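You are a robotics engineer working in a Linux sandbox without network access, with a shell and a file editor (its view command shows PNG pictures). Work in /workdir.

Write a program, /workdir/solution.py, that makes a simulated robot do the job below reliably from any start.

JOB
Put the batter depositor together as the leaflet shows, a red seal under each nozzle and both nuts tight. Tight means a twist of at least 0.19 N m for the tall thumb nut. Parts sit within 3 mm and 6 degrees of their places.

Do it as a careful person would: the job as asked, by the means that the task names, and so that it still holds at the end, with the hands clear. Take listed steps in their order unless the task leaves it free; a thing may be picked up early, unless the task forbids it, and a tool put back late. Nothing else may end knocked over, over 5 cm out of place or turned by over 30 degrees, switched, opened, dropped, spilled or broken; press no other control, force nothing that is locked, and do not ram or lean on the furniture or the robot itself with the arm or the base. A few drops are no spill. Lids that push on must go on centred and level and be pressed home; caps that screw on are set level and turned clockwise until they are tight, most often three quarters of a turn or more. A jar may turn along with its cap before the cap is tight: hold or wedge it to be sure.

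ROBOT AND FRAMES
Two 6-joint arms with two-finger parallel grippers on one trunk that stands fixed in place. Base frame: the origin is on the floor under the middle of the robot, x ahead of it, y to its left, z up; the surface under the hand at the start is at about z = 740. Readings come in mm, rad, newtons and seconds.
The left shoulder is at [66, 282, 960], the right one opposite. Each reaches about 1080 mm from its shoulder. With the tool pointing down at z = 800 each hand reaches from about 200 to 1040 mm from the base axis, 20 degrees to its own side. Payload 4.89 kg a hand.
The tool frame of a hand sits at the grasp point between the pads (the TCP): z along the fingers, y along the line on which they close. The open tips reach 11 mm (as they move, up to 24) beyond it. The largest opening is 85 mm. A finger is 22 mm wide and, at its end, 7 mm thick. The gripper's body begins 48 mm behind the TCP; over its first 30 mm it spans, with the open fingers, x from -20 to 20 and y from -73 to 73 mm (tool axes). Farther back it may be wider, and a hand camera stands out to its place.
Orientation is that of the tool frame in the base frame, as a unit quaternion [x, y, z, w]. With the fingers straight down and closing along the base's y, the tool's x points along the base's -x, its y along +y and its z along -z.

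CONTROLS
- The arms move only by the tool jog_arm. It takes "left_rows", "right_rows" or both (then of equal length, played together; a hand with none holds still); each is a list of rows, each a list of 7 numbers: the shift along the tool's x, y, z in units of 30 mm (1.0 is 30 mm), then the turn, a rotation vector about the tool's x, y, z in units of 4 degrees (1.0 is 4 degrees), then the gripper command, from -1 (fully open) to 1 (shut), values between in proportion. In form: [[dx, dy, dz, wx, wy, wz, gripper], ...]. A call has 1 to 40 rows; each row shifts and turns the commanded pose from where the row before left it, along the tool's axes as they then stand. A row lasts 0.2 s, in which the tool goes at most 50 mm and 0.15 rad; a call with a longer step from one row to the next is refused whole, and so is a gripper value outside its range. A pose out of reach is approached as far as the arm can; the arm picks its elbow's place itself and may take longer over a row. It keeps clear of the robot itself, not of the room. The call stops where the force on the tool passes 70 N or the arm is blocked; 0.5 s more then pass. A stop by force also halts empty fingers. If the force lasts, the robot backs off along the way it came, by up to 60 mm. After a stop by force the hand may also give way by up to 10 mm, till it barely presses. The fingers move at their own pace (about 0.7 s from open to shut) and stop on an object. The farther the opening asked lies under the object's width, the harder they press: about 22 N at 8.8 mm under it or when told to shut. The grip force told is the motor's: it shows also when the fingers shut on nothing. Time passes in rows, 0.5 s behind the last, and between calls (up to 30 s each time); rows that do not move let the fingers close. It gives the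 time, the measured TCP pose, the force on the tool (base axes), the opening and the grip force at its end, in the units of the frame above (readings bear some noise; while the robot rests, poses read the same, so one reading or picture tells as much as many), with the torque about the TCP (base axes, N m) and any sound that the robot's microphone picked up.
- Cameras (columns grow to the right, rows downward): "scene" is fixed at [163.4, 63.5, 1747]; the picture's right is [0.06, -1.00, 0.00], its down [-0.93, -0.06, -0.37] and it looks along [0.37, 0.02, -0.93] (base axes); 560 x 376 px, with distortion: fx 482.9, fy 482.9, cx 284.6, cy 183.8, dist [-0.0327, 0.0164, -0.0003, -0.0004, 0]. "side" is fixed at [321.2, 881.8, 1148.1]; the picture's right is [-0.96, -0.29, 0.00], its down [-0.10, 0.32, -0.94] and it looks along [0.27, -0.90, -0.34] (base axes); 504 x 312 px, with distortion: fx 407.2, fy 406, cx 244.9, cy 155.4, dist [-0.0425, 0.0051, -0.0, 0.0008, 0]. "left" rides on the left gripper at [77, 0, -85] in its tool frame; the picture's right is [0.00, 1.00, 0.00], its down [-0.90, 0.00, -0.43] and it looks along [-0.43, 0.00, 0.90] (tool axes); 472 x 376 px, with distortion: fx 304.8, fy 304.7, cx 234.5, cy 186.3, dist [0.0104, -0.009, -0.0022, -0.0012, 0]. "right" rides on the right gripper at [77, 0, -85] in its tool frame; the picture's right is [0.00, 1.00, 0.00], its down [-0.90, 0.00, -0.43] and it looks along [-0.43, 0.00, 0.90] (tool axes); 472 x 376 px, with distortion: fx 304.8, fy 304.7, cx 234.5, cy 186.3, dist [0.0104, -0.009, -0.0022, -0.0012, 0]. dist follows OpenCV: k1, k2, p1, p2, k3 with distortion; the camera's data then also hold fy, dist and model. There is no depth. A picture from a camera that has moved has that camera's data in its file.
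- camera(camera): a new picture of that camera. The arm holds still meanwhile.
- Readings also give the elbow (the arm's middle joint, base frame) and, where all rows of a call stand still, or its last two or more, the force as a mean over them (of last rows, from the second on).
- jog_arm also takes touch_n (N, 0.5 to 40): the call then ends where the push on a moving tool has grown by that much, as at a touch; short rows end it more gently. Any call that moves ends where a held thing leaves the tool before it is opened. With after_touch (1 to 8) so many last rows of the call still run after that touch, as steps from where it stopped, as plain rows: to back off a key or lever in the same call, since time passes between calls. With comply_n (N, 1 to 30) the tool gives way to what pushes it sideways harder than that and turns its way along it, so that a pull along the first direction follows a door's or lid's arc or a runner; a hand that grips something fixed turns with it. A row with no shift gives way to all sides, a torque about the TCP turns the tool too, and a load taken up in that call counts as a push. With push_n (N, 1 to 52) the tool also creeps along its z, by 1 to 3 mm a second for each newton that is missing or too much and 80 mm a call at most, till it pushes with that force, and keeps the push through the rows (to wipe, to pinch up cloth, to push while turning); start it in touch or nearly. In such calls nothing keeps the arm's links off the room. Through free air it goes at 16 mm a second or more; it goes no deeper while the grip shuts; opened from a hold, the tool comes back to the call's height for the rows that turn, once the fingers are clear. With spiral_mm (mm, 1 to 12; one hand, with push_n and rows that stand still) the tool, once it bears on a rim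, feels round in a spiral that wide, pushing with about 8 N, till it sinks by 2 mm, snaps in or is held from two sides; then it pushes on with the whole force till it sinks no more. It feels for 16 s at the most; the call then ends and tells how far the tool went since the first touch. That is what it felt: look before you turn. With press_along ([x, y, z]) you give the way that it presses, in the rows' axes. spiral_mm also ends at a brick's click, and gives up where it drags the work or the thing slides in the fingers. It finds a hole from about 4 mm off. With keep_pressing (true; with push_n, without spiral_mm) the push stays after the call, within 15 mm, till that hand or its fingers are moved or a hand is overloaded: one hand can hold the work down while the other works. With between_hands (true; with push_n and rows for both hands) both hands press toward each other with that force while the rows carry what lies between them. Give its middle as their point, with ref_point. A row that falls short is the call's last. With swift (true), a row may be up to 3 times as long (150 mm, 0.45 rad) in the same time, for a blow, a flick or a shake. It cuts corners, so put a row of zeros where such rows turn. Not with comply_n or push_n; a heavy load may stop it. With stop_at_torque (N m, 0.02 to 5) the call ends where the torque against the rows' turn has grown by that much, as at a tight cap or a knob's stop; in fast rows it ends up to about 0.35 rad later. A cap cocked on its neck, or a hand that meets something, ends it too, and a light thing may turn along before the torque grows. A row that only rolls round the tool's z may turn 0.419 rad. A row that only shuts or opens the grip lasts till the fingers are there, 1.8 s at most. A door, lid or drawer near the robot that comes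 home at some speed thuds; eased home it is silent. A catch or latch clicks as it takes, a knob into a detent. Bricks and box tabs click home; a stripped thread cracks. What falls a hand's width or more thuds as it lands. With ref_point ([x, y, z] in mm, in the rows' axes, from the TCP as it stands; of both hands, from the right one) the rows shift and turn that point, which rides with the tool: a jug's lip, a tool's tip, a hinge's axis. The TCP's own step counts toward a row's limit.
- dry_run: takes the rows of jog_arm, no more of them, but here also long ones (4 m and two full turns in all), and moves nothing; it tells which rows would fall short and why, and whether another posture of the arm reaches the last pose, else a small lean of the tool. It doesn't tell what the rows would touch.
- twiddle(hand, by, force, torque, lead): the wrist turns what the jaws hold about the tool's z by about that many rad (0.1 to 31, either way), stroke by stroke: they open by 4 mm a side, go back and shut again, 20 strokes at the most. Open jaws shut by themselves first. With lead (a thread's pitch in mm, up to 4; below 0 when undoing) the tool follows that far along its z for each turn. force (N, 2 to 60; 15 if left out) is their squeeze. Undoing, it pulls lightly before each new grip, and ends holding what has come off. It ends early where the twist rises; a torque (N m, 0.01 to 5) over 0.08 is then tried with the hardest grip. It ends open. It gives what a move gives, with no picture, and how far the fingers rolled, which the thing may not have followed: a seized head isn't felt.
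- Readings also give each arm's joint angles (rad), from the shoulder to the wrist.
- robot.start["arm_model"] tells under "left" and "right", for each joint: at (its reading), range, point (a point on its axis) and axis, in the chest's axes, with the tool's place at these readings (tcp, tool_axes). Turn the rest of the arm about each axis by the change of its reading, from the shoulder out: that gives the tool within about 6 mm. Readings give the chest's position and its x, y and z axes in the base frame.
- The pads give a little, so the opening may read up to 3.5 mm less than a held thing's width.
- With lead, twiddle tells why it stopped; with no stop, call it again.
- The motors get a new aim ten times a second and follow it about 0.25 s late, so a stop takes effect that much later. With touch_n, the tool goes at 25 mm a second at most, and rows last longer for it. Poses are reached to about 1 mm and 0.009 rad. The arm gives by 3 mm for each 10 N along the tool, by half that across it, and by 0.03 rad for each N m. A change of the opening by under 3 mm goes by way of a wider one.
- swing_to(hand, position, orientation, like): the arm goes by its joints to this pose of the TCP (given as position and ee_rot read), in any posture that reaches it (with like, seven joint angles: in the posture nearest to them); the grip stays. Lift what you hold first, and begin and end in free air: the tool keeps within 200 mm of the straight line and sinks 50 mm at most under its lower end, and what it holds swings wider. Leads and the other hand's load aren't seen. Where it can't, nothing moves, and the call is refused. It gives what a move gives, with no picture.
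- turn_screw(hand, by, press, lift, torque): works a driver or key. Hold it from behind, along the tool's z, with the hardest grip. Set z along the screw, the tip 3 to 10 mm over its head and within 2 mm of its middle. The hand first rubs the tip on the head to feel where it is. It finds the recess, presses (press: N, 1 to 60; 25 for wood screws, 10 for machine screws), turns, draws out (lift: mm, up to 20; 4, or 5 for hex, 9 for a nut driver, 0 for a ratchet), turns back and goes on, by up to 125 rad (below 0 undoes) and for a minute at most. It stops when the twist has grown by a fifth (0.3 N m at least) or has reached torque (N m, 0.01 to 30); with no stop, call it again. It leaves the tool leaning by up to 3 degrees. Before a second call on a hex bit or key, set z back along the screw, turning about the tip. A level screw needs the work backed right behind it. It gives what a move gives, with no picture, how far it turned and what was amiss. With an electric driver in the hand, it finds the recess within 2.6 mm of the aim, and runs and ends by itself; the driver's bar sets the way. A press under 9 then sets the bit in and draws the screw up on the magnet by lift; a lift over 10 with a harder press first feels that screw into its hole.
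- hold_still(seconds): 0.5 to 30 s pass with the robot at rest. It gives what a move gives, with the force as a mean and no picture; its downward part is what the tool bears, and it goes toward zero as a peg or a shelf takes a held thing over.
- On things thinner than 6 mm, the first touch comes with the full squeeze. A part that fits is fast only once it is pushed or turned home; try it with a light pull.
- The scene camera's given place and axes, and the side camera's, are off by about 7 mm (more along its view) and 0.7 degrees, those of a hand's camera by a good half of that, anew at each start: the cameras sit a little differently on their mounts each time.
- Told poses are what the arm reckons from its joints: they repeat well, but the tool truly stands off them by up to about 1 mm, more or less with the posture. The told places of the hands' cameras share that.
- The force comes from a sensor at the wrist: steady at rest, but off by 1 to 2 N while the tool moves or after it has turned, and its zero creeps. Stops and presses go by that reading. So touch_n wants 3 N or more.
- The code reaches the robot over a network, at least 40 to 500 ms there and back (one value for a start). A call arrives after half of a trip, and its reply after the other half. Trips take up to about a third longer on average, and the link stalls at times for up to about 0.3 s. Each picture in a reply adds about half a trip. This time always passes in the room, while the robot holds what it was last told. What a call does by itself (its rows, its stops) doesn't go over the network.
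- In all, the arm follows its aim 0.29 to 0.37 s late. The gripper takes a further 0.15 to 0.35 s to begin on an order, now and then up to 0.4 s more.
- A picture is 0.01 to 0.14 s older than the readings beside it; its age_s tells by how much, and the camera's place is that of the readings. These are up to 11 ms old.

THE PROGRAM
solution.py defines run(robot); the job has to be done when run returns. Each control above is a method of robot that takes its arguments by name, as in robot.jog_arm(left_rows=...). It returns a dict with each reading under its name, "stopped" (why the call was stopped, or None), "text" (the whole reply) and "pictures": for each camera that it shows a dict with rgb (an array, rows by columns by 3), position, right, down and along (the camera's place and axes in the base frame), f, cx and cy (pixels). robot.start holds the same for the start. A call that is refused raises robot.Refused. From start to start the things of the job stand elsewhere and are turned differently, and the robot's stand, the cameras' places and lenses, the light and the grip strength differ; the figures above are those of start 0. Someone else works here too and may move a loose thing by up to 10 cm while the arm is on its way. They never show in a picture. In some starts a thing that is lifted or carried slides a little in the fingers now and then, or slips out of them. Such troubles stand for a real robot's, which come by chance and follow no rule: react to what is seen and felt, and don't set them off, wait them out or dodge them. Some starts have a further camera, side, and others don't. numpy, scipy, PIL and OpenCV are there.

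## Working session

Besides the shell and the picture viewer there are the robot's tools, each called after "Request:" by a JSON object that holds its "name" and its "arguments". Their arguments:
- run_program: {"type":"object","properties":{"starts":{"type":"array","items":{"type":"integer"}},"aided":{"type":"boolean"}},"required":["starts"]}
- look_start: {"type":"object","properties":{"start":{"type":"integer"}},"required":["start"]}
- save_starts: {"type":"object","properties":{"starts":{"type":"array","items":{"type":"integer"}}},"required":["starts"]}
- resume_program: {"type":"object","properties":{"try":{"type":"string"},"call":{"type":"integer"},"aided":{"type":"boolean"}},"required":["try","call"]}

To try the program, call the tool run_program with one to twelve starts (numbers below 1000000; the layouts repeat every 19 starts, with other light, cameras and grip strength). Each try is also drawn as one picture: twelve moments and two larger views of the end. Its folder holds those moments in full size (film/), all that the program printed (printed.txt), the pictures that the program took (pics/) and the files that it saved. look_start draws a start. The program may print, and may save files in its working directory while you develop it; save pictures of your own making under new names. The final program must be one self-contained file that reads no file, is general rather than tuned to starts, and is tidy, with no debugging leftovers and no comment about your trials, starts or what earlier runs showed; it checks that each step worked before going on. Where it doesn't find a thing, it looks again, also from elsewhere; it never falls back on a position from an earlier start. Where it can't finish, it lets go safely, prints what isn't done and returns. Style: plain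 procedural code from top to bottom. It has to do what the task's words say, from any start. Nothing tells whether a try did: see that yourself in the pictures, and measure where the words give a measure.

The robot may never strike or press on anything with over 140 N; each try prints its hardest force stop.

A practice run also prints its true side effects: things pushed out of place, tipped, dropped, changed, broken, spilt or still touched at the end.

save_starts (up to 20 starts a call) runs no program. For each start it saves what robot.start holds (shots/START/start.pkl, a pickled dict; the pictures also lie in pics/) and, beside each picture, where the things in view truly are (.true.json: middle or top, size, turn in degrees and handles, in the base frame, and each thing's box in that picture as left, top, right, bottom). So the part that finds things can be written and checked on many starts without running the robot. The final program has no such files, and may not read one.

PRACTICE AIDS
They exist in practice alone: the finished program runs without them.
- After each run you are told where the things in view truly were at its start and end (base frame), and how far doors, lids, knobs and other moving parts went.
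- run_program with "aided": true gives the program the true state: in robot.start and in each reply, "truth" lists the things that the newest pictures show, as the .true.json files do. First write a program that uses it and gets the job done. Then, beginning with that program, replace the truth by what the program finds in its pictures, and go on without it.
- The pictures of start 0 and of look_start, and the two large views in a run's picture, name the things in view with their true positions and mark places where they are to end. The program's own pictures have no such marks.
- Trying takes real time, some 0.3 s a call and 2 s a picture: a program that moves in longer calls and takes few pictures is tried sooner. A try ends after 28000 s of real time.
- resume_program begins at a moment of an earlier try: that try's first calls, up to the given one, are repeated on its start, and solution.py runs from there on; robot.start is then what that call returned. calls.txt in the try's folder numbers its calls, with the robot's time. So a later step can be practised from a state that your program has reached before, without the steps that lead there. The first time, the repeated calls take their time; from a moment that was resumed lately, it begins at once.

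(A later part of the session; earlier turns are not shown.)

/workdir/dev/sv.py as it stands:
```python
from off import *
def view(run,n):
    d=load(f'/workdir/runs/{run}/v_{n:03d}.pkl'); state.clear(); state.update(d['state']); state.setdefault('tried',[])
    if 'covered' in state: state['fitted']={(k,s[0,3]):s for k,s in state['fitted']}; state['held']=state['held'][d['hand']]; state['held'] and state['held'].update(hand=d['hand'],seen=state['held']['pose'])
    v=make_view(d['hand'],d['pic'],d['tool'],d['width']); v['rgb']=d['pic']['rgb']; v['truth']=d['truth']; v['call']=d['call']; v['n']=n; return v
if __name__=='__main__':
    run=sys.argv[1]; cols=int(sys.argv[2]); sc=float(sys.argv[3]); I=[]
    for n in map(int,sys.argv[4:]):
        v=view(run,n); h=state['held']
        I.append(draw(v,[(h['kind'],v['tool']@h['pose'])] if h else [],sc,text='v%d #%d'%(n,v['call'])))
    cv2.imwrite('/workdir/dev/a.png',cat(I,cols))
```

View /workdir/dev/m1.png

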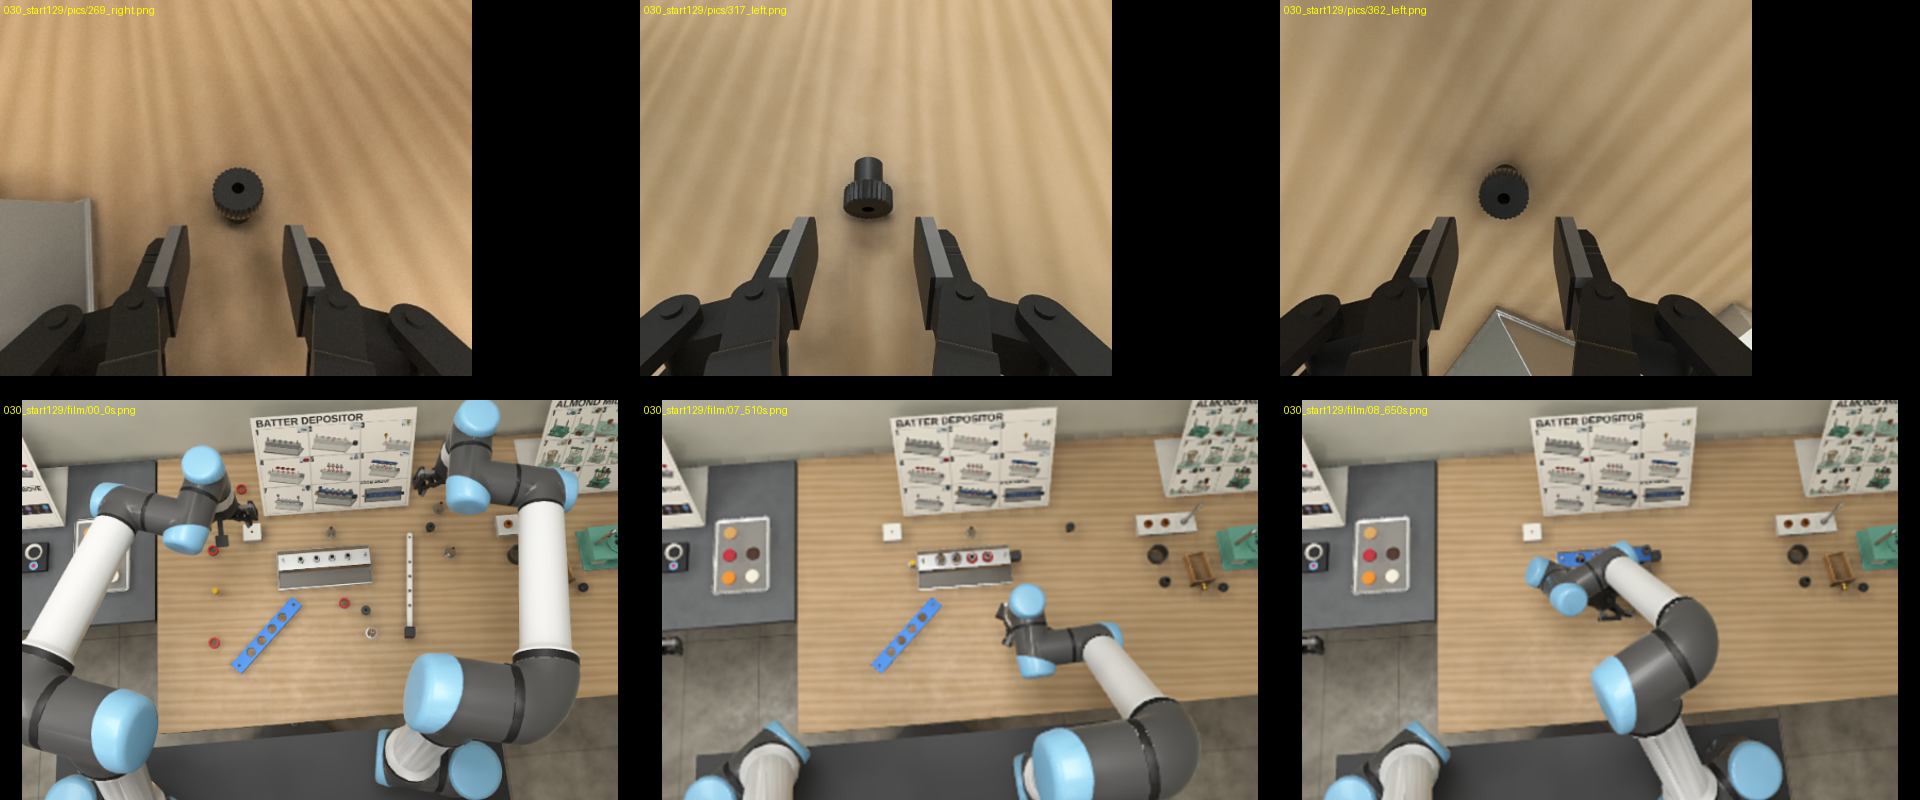

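View /workdir/dev/m2.png

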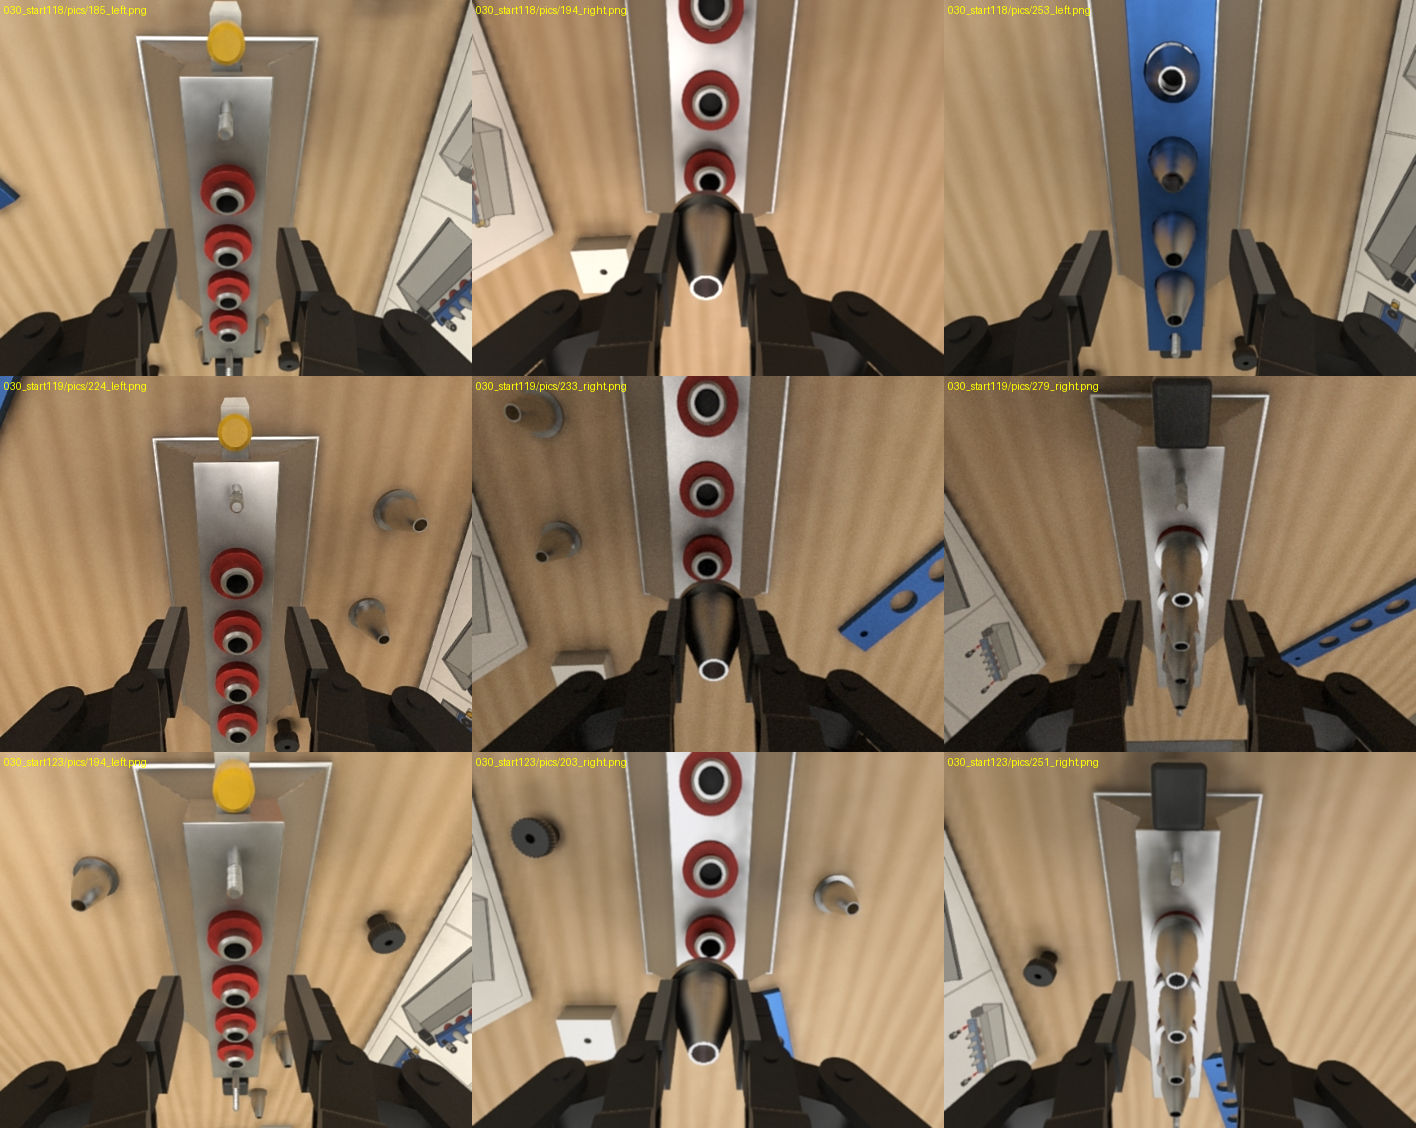

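```bash
cd /workdir && cat src/30_find.py
```

```text
# ---------------------------------------------------------------- finding things on the table

# The patch that gives each thing away: tone, height, radius, least contrast.
MARKS = {'seal': (RED, 6, 17, 0.12), 'pin': (YELLOW, 26, 9, 0.25), 'nozzle': (GREY, 3, 20, 0.03),
         'nut': (DARK, 20, 14, 0.3), 'block': (HOLE, 22, 3.5, 0.15), 'valve': (HOLE, 12, 4.2, 0.15),
         'plate': (ON_BLUE, 6, 11, 0.2)}
# A toppled part: the point of it that shows as a patch, the axis and angles at which it can lie, and the patch.
RESTS = {'seal': ((0, 0, 4), Y, (90,), (RED, 12, 12, 0.12)),
         'pin': ((0, 0, 26), Y, (90, 180), (YELLOW, 8, 9, 0.25)),
         'nozzle': ((0, 0, 12), Y, (109,), (GREY, 12, 16, 0.03)),
         'nut': ((0, 0, 18), Y, (74, 90, 180), (BLACK, 12, 14, 0.25)),
         'valve': ((-139, 0, 14), unit(291 * X - 8 * Z), (90, 180, 270), (DARK, 18, 17, 0.3))}
# The least score for a sighting of a thing upright, toppled and at a slant.
LEAST = {'plate': (0.7, 0.5, 0.55), 'block': (0.8,), 'valve': (0.8, 0.58, 0.58), 'seal': (0.8, 0.62, 0.6),
         'pin': (0.8, 0.45, 0.45), 'nut': (0.8, 0.65, 0.65), 'nozzle': (0.48, 0.41, 0.58)}
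COUNTS = {'plate': 1, 'valve': 1, 'block': 1, 'seal': 4, 'pin': 1, 'nut': 2, 'nozzle': 4}
FLAT, FREE = np.array([10, 10, 0, 0, 0, 5.0]), np.array([2, 2, 2, 8, 8, 8.0])
CUBE = np.array(list(itertools.product(range(-3, 4), repeat=3)), float)


def doubt(pose):
    """What a sighting loses for each time that the hand has gone for such a one in vain."""
    return 0.15 * sum(distance(pose, other) < 12 and abs(tilt(pose) - tilt(other)) < 8 for other in state['missed'])


def outlying(point):
    """Whether this is so far out that a thing of the next job could be taken for a part."""
    return abs(point[1] - state['leaflet'][1, 3]) > AREA - 90


def guesses(view, kind):
    """Rough poses at which this picture may show such a thing standing on the table."""
    marks = {(HOLE, *mouth(x), 0.25) for x in PORTS} if kind == 'body' else [MARKS[kind]]
    places = np.vstack([blobs(view, *mark) for mark in marks]) * [1, 1, 0] + TABLE * Z
    if kind not in ('body', 'valve', 'plate'):
        return [frame(place) for place in places]
    poses = []
    for a, b in itertools.permutations(places, 2):
        if abs(np.linalg.norm(b - a) - 84) < 6 and np.linalg.norm(places - (a + b) / 2, axis=1).min() < 4:
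            middle = (a + b) / 2 + 21 * unit(b - a)
            poses += [frame(middle, turn(Z, heading(b - a) + flip)) for flip in ((0, 180) if kind == 'valve' else (0,))]
    return poses


def support(views, kind, pose):
    """How well the three best pictures show the thing near this pose."""
    near = in_sight(views, apply(pose, model_of(kind)[:, :3].mean(axis=0)))
    return np.mean(sorted(best_match([view], kind, [pose], grid(X, 3, Y, 3, 1))[1] for view in near)[-3:] or 0)


def sightings(views, kind):
    """All things of this kind that the pictures show, as (score, pose), the best first."""
    rough = [best_match([view], kind, [guess], grid(X, 12, Y, 12, 1.5))
             for view in views for guess in guesses(view, kind)]
    found = []
    for pose, score in sorted(rough, key=lambda item: -item[1]):
        if score > 0.25 and all(distance(pose, other) > 15 for _, other in found):
            found.append((support(views, kind, pose), refine(in_sight(views, pose[:3, 3]), kind, pose, FLAT)))
    return sorted(found, key=lambda item: -item[0])


def meeting_places(places):
    """The spots where two or more of these places fall together."""
    groups = [places[np.linalg.norm(places - place, axis=1) < 14] for place in places]
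    spots = []
    for group in sorted(groups, key=len, reverse=True):
        if len(group) > 1 and all(np.linalg.norm(group.mean(axis=0) - spot) > 16 for spot in spots):
            spots.append(group.mean(axis=0))
    return spots


def toppled_sightings(views, kind):
    """The same for parts that have fallen over on the table."""
    middle, axis, angles, mark = RESTS[kind]
    rests = [frame(rotation=turn(axis, angle)) @ frame(-np.array(middle)) for angle in angles]
    rests = [shifted(rest, -Z * apply(rest, SOLIDS[kind])[:, 2].min()) for rest in rests]
    places = np.vstack([blobs(view, *mark) for view in views]) * [1, 1, 0] + TABLE * Z
    model, step, found = 'toppled ' + kind, 20 if kind in PROFILES else 5, []
    for spot, rest in itertools.product(filter(on_free_table, meeting_places(places)), rests):
        near = nearest_views(views, spot)[:5]
        poses = [frame(spot, turn(Z, yaw)) @ rest for yaw in range(0, 360, step)]
        poses = [turned(pose, apply(pose, middle), turn(Z, step * share))
                 for pose in best_matches(near, model, poses, grid(X, 10, Y, 10, 2))[:40 // step]
                 for share in np.linspace(-0.5, 0.5, 7)]
        pose, _ = best_match(near, model, poses, grid(X, 2, Y, 2, 1))
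        pose = refine(near, model, pose, np.array([3, 3, 0, 0, 0, step / 2]), pivot=spot)
        found.append((agreement(near, model, pose)[0], pose))
    return found


def patch_spots(views, kind, known):
    """The spots, on the table or above it, at which the pictures agree on a patch that no known thing accounts for."""
    tone, _, *patch = RESTS[kind][3]
    places = []
    for view in views:
        rest = functools.reduce(mask_out, known, view)
        for height in (12, 35, DECK + 6, DECK + 22, DECK + 38):
            places += [place for place in blobs(view, tone, height, *patch) if in_sight([rest], place)]
    return [spot for spot in meeting_places(np.array(places)) if not outlying(spot)][:30]


def slanted_rounds(views, kind, known):
    """Rough poses of a round part at any slant, in groups that share a spot. Spots near the body come first."""
    spots = sorted(patch_spots(views, kind, known), key=lambda spot: np.linalg.norm(spot - state['body'][:3, 3]))[:14]
    if kind == 'nozzle':
        on_spigots = [apply(state['body'], [x, 0, SPIGOT_TOP + 9]) for x in PORTS if (kind, x) not in state['fitted']]
        on_tips = meeting_places(np.vstack([blobs(view, HOLE, 38, 9, 0.2) for view in views]) - 12 * Z)
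        spots = spots[:6] + on_spigots + list(filter(on_free_table, on_tips))[:5]
    slants = [turn(way, angle) for angle in range(0, 91 if kind == 'seal' else 181, 18)
              for way in spokes(1 + int(18 * np.sin(np.radians(angle))))]
    return [[frame(spot, slant) @ frame(-np.array(RESTS[kind][0])) for slant in slants] for spot in spots]


def slanted_valves(views):
    """The same for a valve with its handle on the table and its bar propped up."""
    middle, groups = np.array(RESTS['valve'][0]), []
    for _, pose in sorted(toppled_sightings(views, 'valve'), key=lambda item: -item[0])[:1]:
        slants = itertools.product(range(0, 360, 4), range(0, 25, 4), (0, 90, 180, 270))
        groups.append([frame(apply(pose, middle), turn(Z, yaw) @ turn(Y, -rise) @ turn(X, roll)) @ frame(-middle)
                       for yaw, rise, roll in slants])
    return groups


def slanted_plates(views):
    """The same for the plate. It lies along the places that look blue from nearly all sides."""
    middle = state['leaflet'][:3, 3] - 150 * X
    places = np.array([middle + height * Z + grid(X, 350, Y, AREA - 90, 5) for height in range(0, 135, 5)])
    seen, blue = 0, 0
    for view in views:
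        pixels = project(view, places)
        free = sample(view['free'], pixels) > 0.99
        seen, blue = seen + free, blue + free * (sample(view['hue'] @ TONE_WEIGHTS[BLUE], pixels) > TONE_LEVELS[BLUE])
    cloud = places[(blue > 2) & (blue > 0.7 * seen)]
    on_leaflet = apply(inverse(state['leaflet']), cloud)
    cloud = cloud[(on_leaflet[:, 2] > 40) | (np.abs(on_leaflet[:, 1]) > 230)]
    if len(cloud) < 30:
        return []
    along = np.linalg.svd(cloud - cloud.mean(axis=0), full_matrices=False)[2][0]
    centre = cloud.mean(axis=0) + along * np.percentile((cloud - cloud.mean(axis=0)) @ along, (2, 98)).mean()
    slants = [turn(Z, heading(along) + yaw) @ turn(Y, rise - np.degrees(np.arcsin(along[2]))) @ turn(X, roll)
              for yaw, rise, roll in itertools.product((-2, 0, 2), (-6, -3, 0, 3, 6), range(-70, 71, 10))]
    return [[frame(centre, slant) @ frame(-4 * Z) for slant in slants]]


def slanted_sighting(views, kind, things):
    """The likeliest pose of a part that leans on something or lies on top of it, or None."""
    known = [apply(pose, SOLIDS[part]) for part, pose in placed(things) if part in PROFILES or part == 'leaflet']
    model, found = 'toppled ' + kind, []
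    if kind == 'plate':
        groups, shifts = slanted_plates(views), 5 * CUBE
    elif kind == 'valve':
        groups, shifts = slanted_valves(views), CUBE[::9]
    else:
        groups, shifts = slanted_rounds(views, kind, known), 3 * CUBE
    for poses in groups:
        near = nearest_views(views, np.mean([apply(pose, SOLIDS[kind].mean(axis=0)) for pose in poses], axis=0))[:3]
        pose, _ = best_match(near, model, best_matches(near, model, poses, shifts)[:20], CUBE)
        centre = apply(pose, SOLIDS[kind].mean(axis=0))
        pose = refine(near, model, pose, FREE, pivot=centre)
        score = agreement(near, model, pose)[0]
        new = all(np.linalg.norm(centre - other.mean(axis=0)) > 8 for other in known)
        if score > LEAST[kind][2] and new and not outlying(centre):
            found.append((score - doubt(pose), pose))
    return max(found, key=lambda item: item[0], default=(0, None))[1]


def find_leaflet(views):
    lean = turn(Y, -LEAFLET_LEAN)
    pose, _ = best_match(views, 'leaflet', [frame([860, -60, TABLE + 2], lean)], grid(X, 180, Y, 260, 4))
    pose = refine(views, 'leaflet', pose, FLAT)
    return pose, agreement(views, 'leaflet', pose)[0]


def find_body(views):
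    """Keeps the body's pose if the pictures bear it out, and finds it anew if not."""
    options = []
    for (_, sighted), slip in itertools.product(sightings(views, 'body')[:3], (-42, 0, 42)):
        pose = sighted @ frame(slip * X, turn(Z, 0 if sighted[1, 0] > 0 else 180))
        options.append((support(views, 'body', pose), refine(views, 'body', pose, FLAT)))
    if state['body'] is not None:
        options.append((support(views, 'body', state['body']) + 0.1, state['body']))
    score, pose = max(options, key=lambda option: option[0], default=(0, None))
    if score < 0.45:
        raise RuntimeError('the body is not in sight')
    state['body'] = pose


def solve_mount(hand, views, body):
    """Finds how the hand's camera really sits, from pictures of the four spigots.

    Returns the misfit in pixels and the body's pose as this arm reckons it.
    """
    mouths = np.array([[x, 0, SPIGOT_TOP] for x in PORTS])

    def unpack(values):
        state['mount'][hand] = frame(values[:3], Rotation.from_rotvec(values[3:6], degrees=True).as_matrix())
        return shifted(body @ frame(rotation=turn(Z, values[9])), values[6:9])

    def misfit(values, seen):
        places = apply(unpack(values), mouths)
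        errors = [project(view, places[k]) - pixel for view, k, pixel in seen]
        return np.concatenate([*errors, values[:3] / 40, values[3:6] / 4, values[8:9] / 4])

    values, error = np.zeros(10), np.inf
    for reach in (18, 3):
        pose, seen = unpack(values), []
        near = [pose @ frame(up * Z, turn(Z, yaw)) for up in (-7, 0, 7) for yaw in (-1.5, 0, 1.5)]
        for view in views:
            match, _ = best_match([view], 'mouths', near, grid(X, reach, Y, reach, 1.0))
            for k, place in enumerate(apply(match, mouths)):
                hole, _ = best_match([view], 'spigot', [frame(place)], grid(X, 5, Y, 5, 0.5))
                hole = refine([view], 'spigot', hole, np.array([5, 5, 0, 0, 0, 0.0]), reaches=(2, 2))
                if agreement([view], 'spigot', hole, least=1)[0] > 0.7:
                    seen.append((view, k, project(view, hole[:3, 3])))
        if len(seen) < 3 * len(views):
            return np.inf, unpack(np.zeros(10))
        result = least_squares(misfit, values, args=(seen,), loss='soft_l1', f_scale=0.3)
        values, error = result.x, np.percentile(np.abs(result.fun), 90)
    return error, unpack(values)


# ---------------------------------------------------------------- checks from close by

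def locate(view, kind, pose):
    pose, _ = best_match([view], kind, [pose], grid(X, 9, Y, 9, 1), 0.4)
    pose = refine([view], kind, pose, FLAT)
    return pose, agreement([view], kind, pose, least=0.4)[0]


def check_body(views):
    """Whether the body is still in its place, which it then corrects.

    Nozzles have some play on the spigots, so a small shift of all four is not taken for the body's.
    """
    body = shifted(state['body'], Z * (state['calibrated'][views[0]['hand']] - state['body'][2, 3]))
    pose, _ = best_match(views, 'mouths', [body], grid(X, 4, Y, 4, 1), 0.25)
    pose = refine(views, 'mouths', pose, np.array([2, 2, 0, 0, 0, 0.1 * len(views) ** 2]))
    if agreement(views, 'mouths', pose, least=0.25)[0] < 0.55:
        return False
    covered = all(('nozzle', x) in state['fitted'] for x in PORTS)
    state['body'] = body if covered and distance(pose, body) < 1.5 and angle_between(pose, body) < 0.6 else pose
    return True


def seen_in_hand(view):
    """The held part's pose in the tool's frame. It can have slid and turned between the pads since it was taken."""
    held = state['held']
    model, pose, axes = 'loose ' + held['kind'], view['tool'] @ held['taken'], view['tool'][:3, :3]
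    pivot, slides = apply(view['tool'], 18 * Z), grid(X, 0, Z, 14, 0.5) - 4 * Z
    step, options = {'valve': 2, 'plate': 2, 'seal': 15}.get(held['kind'], 8), []
    for angle in np.arange(-3, 4) * step:
        swung = turned(pose, pivot, turn(axes[:, 1], angle))
        scores = agreement([view], model, swung, slides, 0.3) - 0.006 * np.abs(slides[:, 2]) - 0.015 * abs(angle)
        options.append((scores.max(), shifted(swung, slides[scores.argmax()])))
    seen = max(options, key=lambda option: option[0])[1]
    seen = refine([view], model, seen, np.array([0.15, 0.3, 1.5, 0, 0.5, 0]), axes, pivot, (2, 2, 2))
    moved = distance(seen, pose) > 2.3 or angle_between(seen, pose) > 0.75 * step
    return inverse(view['tool']) @ seen if moved else held['taken']


# What shows that a part is seated: the model, its least score, the freedom of the fit, and how far off it may seem.
SIGNS = {'valve': ('handle', 0.3, (3, 0.5, 0.3, 0, 0, 0), 3.5),
         'pin': ('pin', 0.25, (0.6, 0.6, 1.5, 0, 0, 0), 4),
         'seal': ('loose seal', 0.55, (0.6, 0.6, 1.5, 0, 0, 0), 2),
         'nozzle': ('nozzle tip', 0.58, (1, 1, 1.5, 0, 0, 0), 2.8),
         'plate': ('plate', 0.4, (0.5, 0.5, 3, 1, 1, 0.3), 2.5),
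         'nut': ('loose nut', 0.45, (0.6, 0.6, 1.5, 0, 0, 0), 4)}


def seen_near_seat(views, kind, seat):
    """The pose of the part that most of the pictures show at this seat, or None."""
    model, least, freedom, _ = SIGNS[kind]
    pose = state['body'] @ seat
    pose = refine(views, 'loose plate' if kind == 'plate' else model, pose, np.array(freedom), pose[:3, :3])
    return pose if np.median([agreement([view], model, pose, least=0.4) for view in views]) > least else None


def seen_in_place(views, kind, seat):
    pose = seen_near_seat(views, kind, seat)
    if pose is None:
        return False
    errors = apply(inverse(state['body'] @ seat) @ pose, SOLIDS[kind]) - SOLIDS[kind]
    return np.abs(errors).max() < SIGNS[kind][3]
```

```bash
cd /workdir && cat src/40_motion.py
```

```text
# ---------------------------------------------------------------- reach and room

def slab(x0, x1, half_width, heights, step=6.0):
    xs, ys = (np.linspace(a, b, int((b - a) / step) + 2) for a, b in ((x0, x1), (-half_width, half_width)))
    return np.array(list(itertools.product(xs, ys, heights)))


SOLIDS = {kind: np.vstack([spokes(16) * r + Z * z for r, z in profile]) for kind, profile in PROFILES.items()}
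SOLIDS.update(
    valve=np.vstack([slab(-124, VALVE_TIP, 7, (0, 12)), slab(-154, -124, 13, (0, 14, 28))]),
    plate=slab(-124, 124, 19, (0, 8)),
    block=slab(-25, 25, 25, (8, 22)),
    fence=slab(-500, 200, 5, (40, 80, 120, 160), 30),
    leaflet=np.vstack([slab(0, 325, 212, (0,), 12), slab(0, 30, 212, (0,), 5)]),
    body=np.vstack([slab(-132, 132, 58, (3,)), slab(-128, 128, 40, (22,), 10), slab(-124, 124, 22, (42, 57, DECK)),
                    *(spokes(12) * 9 + [x, 0, SPIGOT_TOP - 2] for x in PORTS),
                    *(spokes(6) * 3 + [x, 0, z] for x in STUDS for z in (STUD_TOP, STUD_TOP - 12))]))


def placed(things):
    """The kinds and poses of these things and of the parts fitted so far."""
    return ([(thing['kind'], thing['pose']) for thing in things]
            + [(kind, state['body'] @ seat) for (kind, _), seat in state['fitted'].items()])


def obstacles(but=None):
    """Points on everything that is known to stand on the table, and a fence toward the next job's things."""
    things = placed(thing for thing in state['things'] if thing is not but)
    if state['body'] is not None:
        things.append(('body', state['body']))
    if state['leaflet'] is not None:
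        things.append(('fence', frame(state['leaflet'][:3, 3] - (AREA + 35) * Y)))
    return np.vstack([np.zeros((1, 3))] + [apply(pose, SOLIDS[kind]) for kind, pose in things])


def pointing(yaw, pitch=0.0, roll=0.0):
    """The tool pointing down; with pitch, its fingers lean toward the heading `yaw`."""
    return turn(Z, yaw) @ turn(Y, -pitch) @ turn(X, roll) @ np.diag([-1.0, 1.0, -1.0])


def arm_points(hand, pose):
    """The arm's heading, and the places of its two last wrist joints and of the forearm's end."""
    wrist = pose[:3, 3] - 242 * pose[:3, 2]
    ray = wrist - SHOULDER * [1, SIDE[hand], 1]
    azimuth = heading(ray) + SIDE[hand] * np.degrees(np.arcsin(134 / max(np.hypot(*ray[:2]), 134)))
    sideways = turn(Z, azimuth) @ Y
    knuckle = wrist - 100 * unit(np.cross(pose[:3, 2], sideways))
    return azimuth, wrist, knuckle, knuckle - sideways * (ray @ sideways)


def posture(hand, pose):
    """The arm's stretch from the shoulder to the forearm's end, its heading, and the wrist's roll."""
    azimuth, wrist, knuckle, forearm = arm_points(hand, pose)
    forward = unit(wrist - knuckle)
    roll = np.degrees(np.arctan2(np.cross(forward, pose[:3, 0]) @ pose[:3, 2], -forward @ pose[:3, 0]))
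    return np.linalg.norm(forearm - SHOULDER * [1, SIDE[hand], 1]), azimuth, roll


def clearance(hand, pose, width, points, load=None, between_fingers=0.0):
    """The gap from these points to the hand, the wrist and the load (points in the tool's frame)."""
    tip, half = tip_reach(width), width / 2
    points = np.vstack([points[np.linalg.norm(points - pose[:3, 3], axis=1) < 380], np.zeros(3)])
    local = apply(inverse(pose), points)
    folded = np.column_stack([local[:, 0], np.abs(local[:, 1]), local[:, 2]])
    boxes = [(folded, (-11, between_fingers / 2, tip - 38), (11, half + 7.5, tip)),
             (folded, (-9, between_fingers / 2, tip - 38), (9, half + 14, tip - 12)),
             (folded, (-20, 0, -60), (20, half + 32, tip - 38)),
             (folded, (-20, 0, -105), (20, 62 + half / 4, -42)),
             (folded, (-45, 0, -300), (45, 45, -70)),
             (folded, (40, 0, -130), (108, 24, -72))]
    if load is not None:
        boxes.append((local, load.min(axis=0), load.max(axis=0)))
    gaps = [np.linalg.norm(np.maximum(np.maximum(low - p, p - high), 0), axis=1).min() for p, low, high in boxes]
    for joint in arm_points(hand, pose)[1:]:
        gaps.append(min(np.linalg.norm(points - joint, axis=1).min(), joint[2] - TABLE) - 70)
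    return min(gaps)


def reachable(hand, pose):
    stretch, _, roll = posture(hand, pose)
    return 150 < stretch < 800 and abs(roll) < 165 and arm_points(hand, pose)[1][0] > TRUNK


def within_reach(hand, pose):
    """The pose, drawn toward the shoulder as far as the arm needs."""
    for _ in range(60):
        stretch, azimuth, _ = posture(hand, pose)
        if stretch < 800:
            break
        pose = shifted(pose, turn(Z, azimuth) @ X * -5)
    return pose


def between(hand, start, end, step):
    """Poses from start to end, eased at both ends, turning the way that the wrist allows."""
    ends = []
    for pose in (start, end):
        axis = np.cross(-Z, pose[:3, 2])
        lean = unit(axis) * np.degrees(np.arctan2(np.linalg.norm(axis), -pose[2, 2]))
        near = sum(posture(hand, pose)[1:])
        yaw = near + wrapped(heading(turn(lean, -1) @ -pose[:3, 0]) - near)
        ends.append(np.concatenate([pose[:3, 3], lean, [yaw]]))
    span = ends[1] - ends[0]
    count = int(max(np.linalg.norm(span[:3]) / step, np.linalg.norm(span[3:]) / 6.5)) + 1
    shares = np.cumsum([0.4, *np.ones(count), 0.4] if count > 1 else [1.0])
    return [frame(v[:3], turn(v[3:6], 1) @ pointing(v[6])) for v in ends[0] + np.outer(shares / shares[-1], span)]


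# ---------------------------------------------------------------- moving
# A step that goes wrong raises RuntimeError; the part's loop then clears up and tries again.

def note(reply):
    state['readings'].update(reply)
    return reply


def tool(hand):
    readings = state['readings']
    return frame(readings[hand + '_position'], Rotation.from_quat(readings[hand + '_ee_rot']).as_matrix())


def downward(hand):
    return (-tool(hand)[2, :3]).tolist()


def opening(hand):
    return state['readings'][hand + '_width']


def load_of(hand):
    """Points on what this hand holds, in the tool's frame, or None."""
    held = state['held']
    return apply(held['pose'], SOLIDS[held['kind']]) if held and held['hand'] == hand else None


def jog(robot, hand, poses, **options):
    """Plays the poses as rows. Returns why the robot stopped early, or None."""
    rows, last = [], tool(hand)
    for pose in poses:
        step = inverse(last) @ pose
        rows.append(np.concatenate([step[:3, 3] / 30, Rotation.from_matrix(step[:3, :3]).as_rotvec(degrees=True) / 4,
                                    [np.clip(1 - state['asked'][hand] / 42.5, -1, 1)]]).tolist())
        last = pose
    for first in range(0, len(rows), 40):
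        stopped = note(robot.jog_arm(**{hand + '_rows': rows[first:first + 40]}, **options))['stopped']
        if load_of(hand) is not None and opening(hand) < max(state['held']['width'] - 8, 3):
            raise RuntimeError(f'the grip on the {state["held"]["kind"]} is lost')
        if stopped:
            return stopped
    return None


def set_fingers(robot, hand, width):
    if width != state['asked'][hand]:
        state['asked'][hand] = width
        jog(robot, hand, [tool(hand)] * 2)


def move(robot, hand, *goals):
    """Straight moves through free air. The last row is a short one, since the arm lands best after such a row."""
    poses = [tool(hand)]
    for goal in goals:
        poses += between(hand, poses[-1], goal, 45 if load_of(hand) is None else 32)
    back = poses[-2][:3, 3] - poses[-1][:3, 3]
    poses.insert(-1, shifted(poses[-1], 4 * (unit(back) if np.linalg.norm(back) > 3 else Z)))
    stopped = jog(robot, hand, poses[1:])
    if stopped:
        raise RuntimeError(f'the {hand} arm stopped: {stopped}')


def feel(robot, hand, goal, limit, step=2.5):
    """A slow straight move that ends at a touch. Returns whether it was ended."""
    start = tool(hand)
    count = max(int(distance(start, goal) / step), 1)
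    way = goal[:3, 3] - start[:3, 3]
    return jog(robot, hand, [shifted(goal, -way * k / count) for k in reversed(range(count))], touch_n=limit)


def travel(robot, hand, goal):
    """Up, across above whatever is in the way, and down to the goal."""
    start, points = tool(hand), obstacles()
    routes = []
    for height in (185, 230, 280, 340) if load_of(hand) is None else (110, 150, 185, 230, 280, 340):
        ends = [within_reach(hand, shifted(pose, Z * max(TABLE + height - pose[2, 3], 0))) for pose in (start, goal)]
        gap = min(clearance(hand, pose, state['asked'][hand] or opening(hand), points, load_of(hand))
                  for pose in between(hand, *ends, 20))
        routes.append((gap, ends))
        if gap > 20:
            break
    move(robot, hand, *max(routes, key=lambda route: route[0])[1], goal)


def park(robot, hand):
    rest = frame([380, 500 * SIDE[hand], TABLE + 330], pointing(0))
    if distance(tool(hand), rest) > 20:
        travel(robot, hand, rest)


def make_way(robot, hand):
    park(robot, HANDS[1 - HANDS.index(hand)])


# ---------------------------------------------------------------- looking

def look(robot, hand):
    return make_view(hand, robot.camera(camera=hand)['pictures'][hand], tool(hand), opening(hand))


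def aimed_at(point, rotation, reach):
    return frame(point - rotation @ (LENS + GAZE * reach), rotation)


def scan(robot, offset=0.0):
    """Pictures of the whole table from both hands."""
    views = []
    for hand in HANDS:
        make_way(robot, hand)
        inner, outer = (60, 290) if hand == 'left' else (-160, -390)
        for x, y in ((440, inner), (630, inner), (810, inner), (810, outer), (630, outer), (440, outer)):
            goal = aimed_at(np.array([x - abs(offset), y + offset, TABLE + 420]), pointing(0, -15), 0)
            travel(robot, hand, within_reach(hand, goal))
            set_fingers(robot, hand, 85)
            views.append(look(robot, hand))
    return views


def look_around(robot, hand, point, aims):
    """Pictures of the point. An aim is a swing from the body's front, a pitch, a roll and a distance."""
    make_way(robot, hand)
    if load_of(hand) is None:
        state['asked'][hand] = 85
    views = []
    for swing, pitch, roll, reach in aims:
        rotation = pointing(heading(state['body'][:3, 0]) - 90 - SIDE[hand] * swing, pitch, roll)
        travel(robot, hand, within_reach(hand, aimed_at(point, rotation, reach)))
        view = look(robot, hand)
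        views.append(view if load_of(hand) is None else mask_out(view, apply(view['tool'], load_of(hand))))
    return views


def calibrate(robot, hand):
    views = look_around(robot, hand, apply(state['body'], SPIGOT_TOP * Z),
                        [(-80, 0, 0, 215), (0, 0, 25, 220), (0, 20, 0, 220), (0, 0, -25, 220),
                         (0, 0, 0, 330), (45, -10, 0, 215), (90, 20, 0, 230), (90, 0, 0, 205)])
    error, body = solve_mount(hand, views, state['body'])
    if error > 1.0:
        state['mount'][hand] = np.eye(4)
        raise RuntimeError(f'the {hand} camera does not see the body in one place')
    state['calibrated'][hand] = body[2, 3]
    state['body'] = body


def inspect_body(robot):
    """Close pictures of the body from three sides. Follows it if it has been moved."""
    hand = state['held']['hand'] if state['held'] else 'left' if state['body'][1, 3] > 0 else 'right'
    for reach in (270, 400, 270):
        views = look_around(robot, hand, apply(state['body'], 100 * Z),
                            [(0, 0, 24, reach), (0, 15, 0, reach), (0, 0, -24, reach)])
        if reach == 400:
            find_body(views)
        elif check_body(views):
            return views
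    raise RuntimeError('the body is not seen clearly')


def on_free_table(point, things=()):
    """Whether a loose part can have its middle here: in this job's area, and not inside another thing."""
    for thing in [{'kind': kind, 'pose': state[kind]} for kind in ('body', 'leaflet')] + list(things):
        footprint = cv2.convexHull(apply(thing['pose'], SOLIDS[thing['kind']])[:, :2].astype(np.float32))
        if cv2.pointPolygonTest(footprint, point[:2].tolist(), True) > -4:
            return False
    return abs(point[1] - state['leaflet'][1, 3]) < AREA


def find_things(views, close_views):
    """The leaflet, the pin block and the loose parts. Where too few are clearly upright, it seeks toppled ones too."""
    things = [{'kind': 'leaflet', 'pose': state['leaflet']}]
    for kind, count in COUNTS.items():
        loose = count - sum(fitted == kind for fitted, _ in state['fitted'])
        if not loose:
            continue
        found = [(score - LEAST[kind][0], pose) for score, pose in sightings(views, kind)]
        margin = {'nozzle': 0.25, 'nut': 0.11}.get(kind, 0)
        if kind in RESTS and len(likeliest(kind, found, things, margin)) < loose:
            found += [(score - LEAST[kind][1], pose) for score, pose in toppled_sightings(views, kind)]
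        chosen, clear = likeliest(kind, found, things, 0), likeliest(kind, found, things, max(margin, 0.1))
        if kind != 'block' and close_views and len(clear) < loose:
            pose = slanted_sighting(views + close_views, kind, things + clear)
            if pose is not None and all(distance(pose, thing['pose']) > 20 for thing in chosen):
                chosen.insert(0, {'kind': kind, 'pose': pose})
        things += sorted(chosen, key=lambda thing: doubt(thing['pose']))[:loose]
    return things


def likeliest(kind, found, things, least):
    """The sightings that can all be true, best first. Far ones must be clearer; those that proved false come last."""
    found = [(margin - 0.1 * outlying(pose[:3, 3]), pose) for margin, pose in found]
    chosen = []
    for margin, pose in sorted(found, key=lambda sighting: doubt(sighting[1]) - sighting[0]):
        if margin > least and on_free_table(apply(pose, SOLIDS[kind].mean(axis=0)), things + chosen):
            chosen.append({'kind': kind, 'pose': pose})
    return chosen


def survey(robot):
    """Pictures of the table, each time from other places. Finds body and leaflet; calibrates the cameras once."""
    views = scan(robot, (0, 45, -45)[state['surveys'] % 3])
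    state['surveys'] += 1
    find_body(views)
    for hand in HANDS:
        if hand not in state['calibrated']:
            calibrate(robot, hand)
    state['leaflet'] = find_leaflet([view for view in views if view['told'][0, 3] > 680])[0]
    return views
```

```bash
cd /workdir && cat dev/vv.py dev/t20.py dev/trace.py dev/footer.py; cat runs/030_start129/pics/269_right.json; cat runs/030_start129/printed.txt
```

```text
from sv import *
I=[]
for a in sys.argv[3:]:
    run,ns=a.split(':')
    for n in ns.split(','):
        n=int(n); v=view(run,n%nviews(run)); h=state['held']
        I.append(draw(v,[('loose '+h['kind'],v['tool']@h['pose'])] if h else [],float(sys.argv[2]),text='%s v%d #%d'%(run[-3:],v['n'],v['call'])))
cv2.imwrite('/workdir/dev/a.png',cat(I,int(sys.argv[1])))
from sv import *
CZ={'seal':(0,0,4),'pin':(0,0,17.5),'nozzle':(0,0,19),'nut':(0,0,14),'plate':(0,0,4),'valve':(-1,0,14),'block':(0,0,11)}
import re
for a in sys.argv[1:]:
    run,n,kind=a.split(':'); n=int(n)%nviews(run); k=1 if kind=='valve' else 0
    V=[view(run,n+j-k) for j in range(-12,0)]; C=[view(run,n+j) for j in range(3)]; check_body(C); T=runtruth(V+C)
    t0=time.time(); state['missed']=[]; state['blocked']=[]; h=[]; review_seats(C,kind); state['things']=th=find_things(V,C)+h
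    def tt(kind,p):
        c=apply(p,CZ[kind]); d,t,n=min([(np.linalg.norm(q-c),t['tilt'],n) for n,q,t in T]); return (f"T{t}e{d:.0f}" if n==kind else n[:6]) if d<30 else 'X'
    print(a,[(t['tilt'],int(c[2])) for n,c,t in T if n==kind],[x for k,x in state['fitted'] if k==kind],'t%.0f'%(time.time()-t0))
    for t in th:
        if t['kind']==kind:
            p=plan_grasp(t,seat_of(kind,0)); print('   ',round(tilt(t['pose'])),tt(kind,t['pose']),np.round(p[0]),p[1:2],p[2:3] and p[2][0],p[3:],flush=True)
TRACE_IN = 'survey pick lower_onto slide_valve_in push_valve_home turn_nut set_down drag_clear take_stock inspect_body'
TRACE_OUT = 'solve_mount sight_seat locate seen_in_hand check_body seen_in_place plan_grasp_ find_things'


# ======================= development tracing (not part of the final program)
import pickle as _pk, time as _tm, traceback as _tb
_L = {'f': None, 'n': 0, 'calls': 0, 'truth': {}, 'depth': 0}
def _fmt(a):
    if isinstance(a, np.ndarray) and a.shape == (4, 4):
        R = a[:3, :3]
        s = 1 if R[2, 2] > 0 else -1
        return '<%.1f %.1f %.1f y%.1f z(%.1f %.1f)%s>' % (*a[:3, 3], heading(s * R[:, 0]), *np.degrees(np.arcsin(np.clip(R[:2, 2], -1, 1))), '' if s > 0 else 'v')
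    if isinstance(a, np.ndarray): return str(np.round(a, 1).tolist()) if a.size < 8 else 'arr%s' % (a.shape,)
    if isinstance(a, dict):
        if 'told' in a: return 'v%d' % a.get('n', -1)
        if 'kind' in a: return a['kind'] + _fmt(a['pose'])
        return 'dict'
    if isinstance(a, (list, tuple)): return '[' + ' '.join(_fmt(x) for x in a[:15]) + ']'
    if isinstance(a, (float, np.floating)): return '%.2f' % a
    if isinstance(a, _Proxy): return ''
    return str(a)
def mark(*a):
    _L['f'].write('%s#%d %s\n' % (' ' * _L['depth'], _L['calls'], ' '.join(_fmt(x) for x in a))); _L['f'].flush()
_STD = ('clock', 'left_', 'right_', 'chest', 'left joints', 'right joints', 'truth')
class _Proxy:
    def __init__(s, r): s.r = r; s.start = r.start; s.Refused = r.Refused
    def __getattr__(s, name):
        def f(**kw):
            rep = getattr(s.r, name)(**kw); _L['calls'] += 1
            if name == 'camera':
                _L['pic'] = rep['pictures'][kw['camera']]; _L['tr'] = rep.get('truth')
                for t in rep.get('truth') or []:
                    key = (t['name'], tuple(t['centre']), t['tilt'])
                    if key not in _L['truth']:
                        _L['truth'][key] = 1
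                        if _L['n'] >= 12: mark('TRUTH', t['name'], np.array(t['centre']), t['yaw'], 'tilt', t['tilt'])
            else:
                if name == 'twiddle' and not _L.get('tw'): _L['tw'] = 1; mark('KEYS', str({k: v for k, v in rep.items() if not k.startswith(_STD) and k != 'text'}))
                h = kw.get('hand') or ('left' if 'left_rows' in kw else 'right')
                extra = [l for l in rep['text'].split('\n') if not l.startswith(_STD)]
                opt = {k: v for k, v in kw.items() if not k.endswith('rows') and k not in ('hand', 'press_along')}
                if h + '_position' in rep:
                    mark('~' if not (opt or extra) else '+', name if name != 'jog_arm' else '', h[0], len(kw.get(h + '_rows', [])), str(opt or ''), frame(rep[h + '_position'], Rotation.from_quat(rep[h + '_ee_rot']).as_matrix()), 'F', str(rep[h + '_force']), 'T', str(rep[h + '_wrist_torque']), 'w', str(rep[h + '_width']), str(rep[h + '_finger_force']), 't', str(rep['clock']), ' | '.join(extra).replace('the force on the tool changed by as much as was asked', 'TOUCH').split('; the commanded')[0])
            return rep
        return f
_look = look
def look(robot, hand):
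    v = _look(robot, hand); v['n'] = _L['n']; _L['n'] += 1
    st = {k: x for k, x in state.items() if k != 'readings'}
    _pk.dump({'hand': hand, 'pic': _L['pic'], 'tool': v['tool'], 'width': opening(hand), 'state': st, 'truth': _L['tr'], 'call': _L['calls']}, open('v_%03d.pkl' % v['n'], 'wb'))
    return v
def _trace(name, enter):
    g = globals()[name]
    def f(*a, **kw):
        if enter: mark('>', name, *a, *kw.values()); _L['depth'] += 1
        try:
            r = g(*a, **kw)
        except Exception as e:
            mark('!', name, repr(e)); raise
        finally:
            _L['depth'] -= enter
        if not enter: mark(name, *a, *kw.values(), '->', r)
        elif r is not None: mark('<', name, r)
        return r
    globals()[name] = f
for _n in TRACE_IN.split():
    if _n in globals(): _trace(_n, 1)
for _n in TRACE_OUT.split():
    if _n in globals(): _trace(_n, 0)
_run = run
def run(robot):
    _L['f'] = open('log.txt', 'w')
    try:
        (globals().get('experiment') or _run)(_Proxy(robot))
    except Exception:
        mark(_tb.format_exc()); print(_tb.format_exc()[-600:])
    mark('cpu', _tm.process_time())
{"position": [495.9, -180.8, 901.5], "right": [-0.9661, 0.2579, -0.0043], "down": [0.227, 0.8423, -0.4888], "along": [-0.1224, -0.4732, -0.8724], "f": 304.8, "cx": 234.5, "cy": 186.3, "fy": 304.7, "dist": [0.0104, -0.009, -0.0022, -0.0012, 0], "model": "radial", "age_s": 0.046}The depositor is put together and both nuts are tight.
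```

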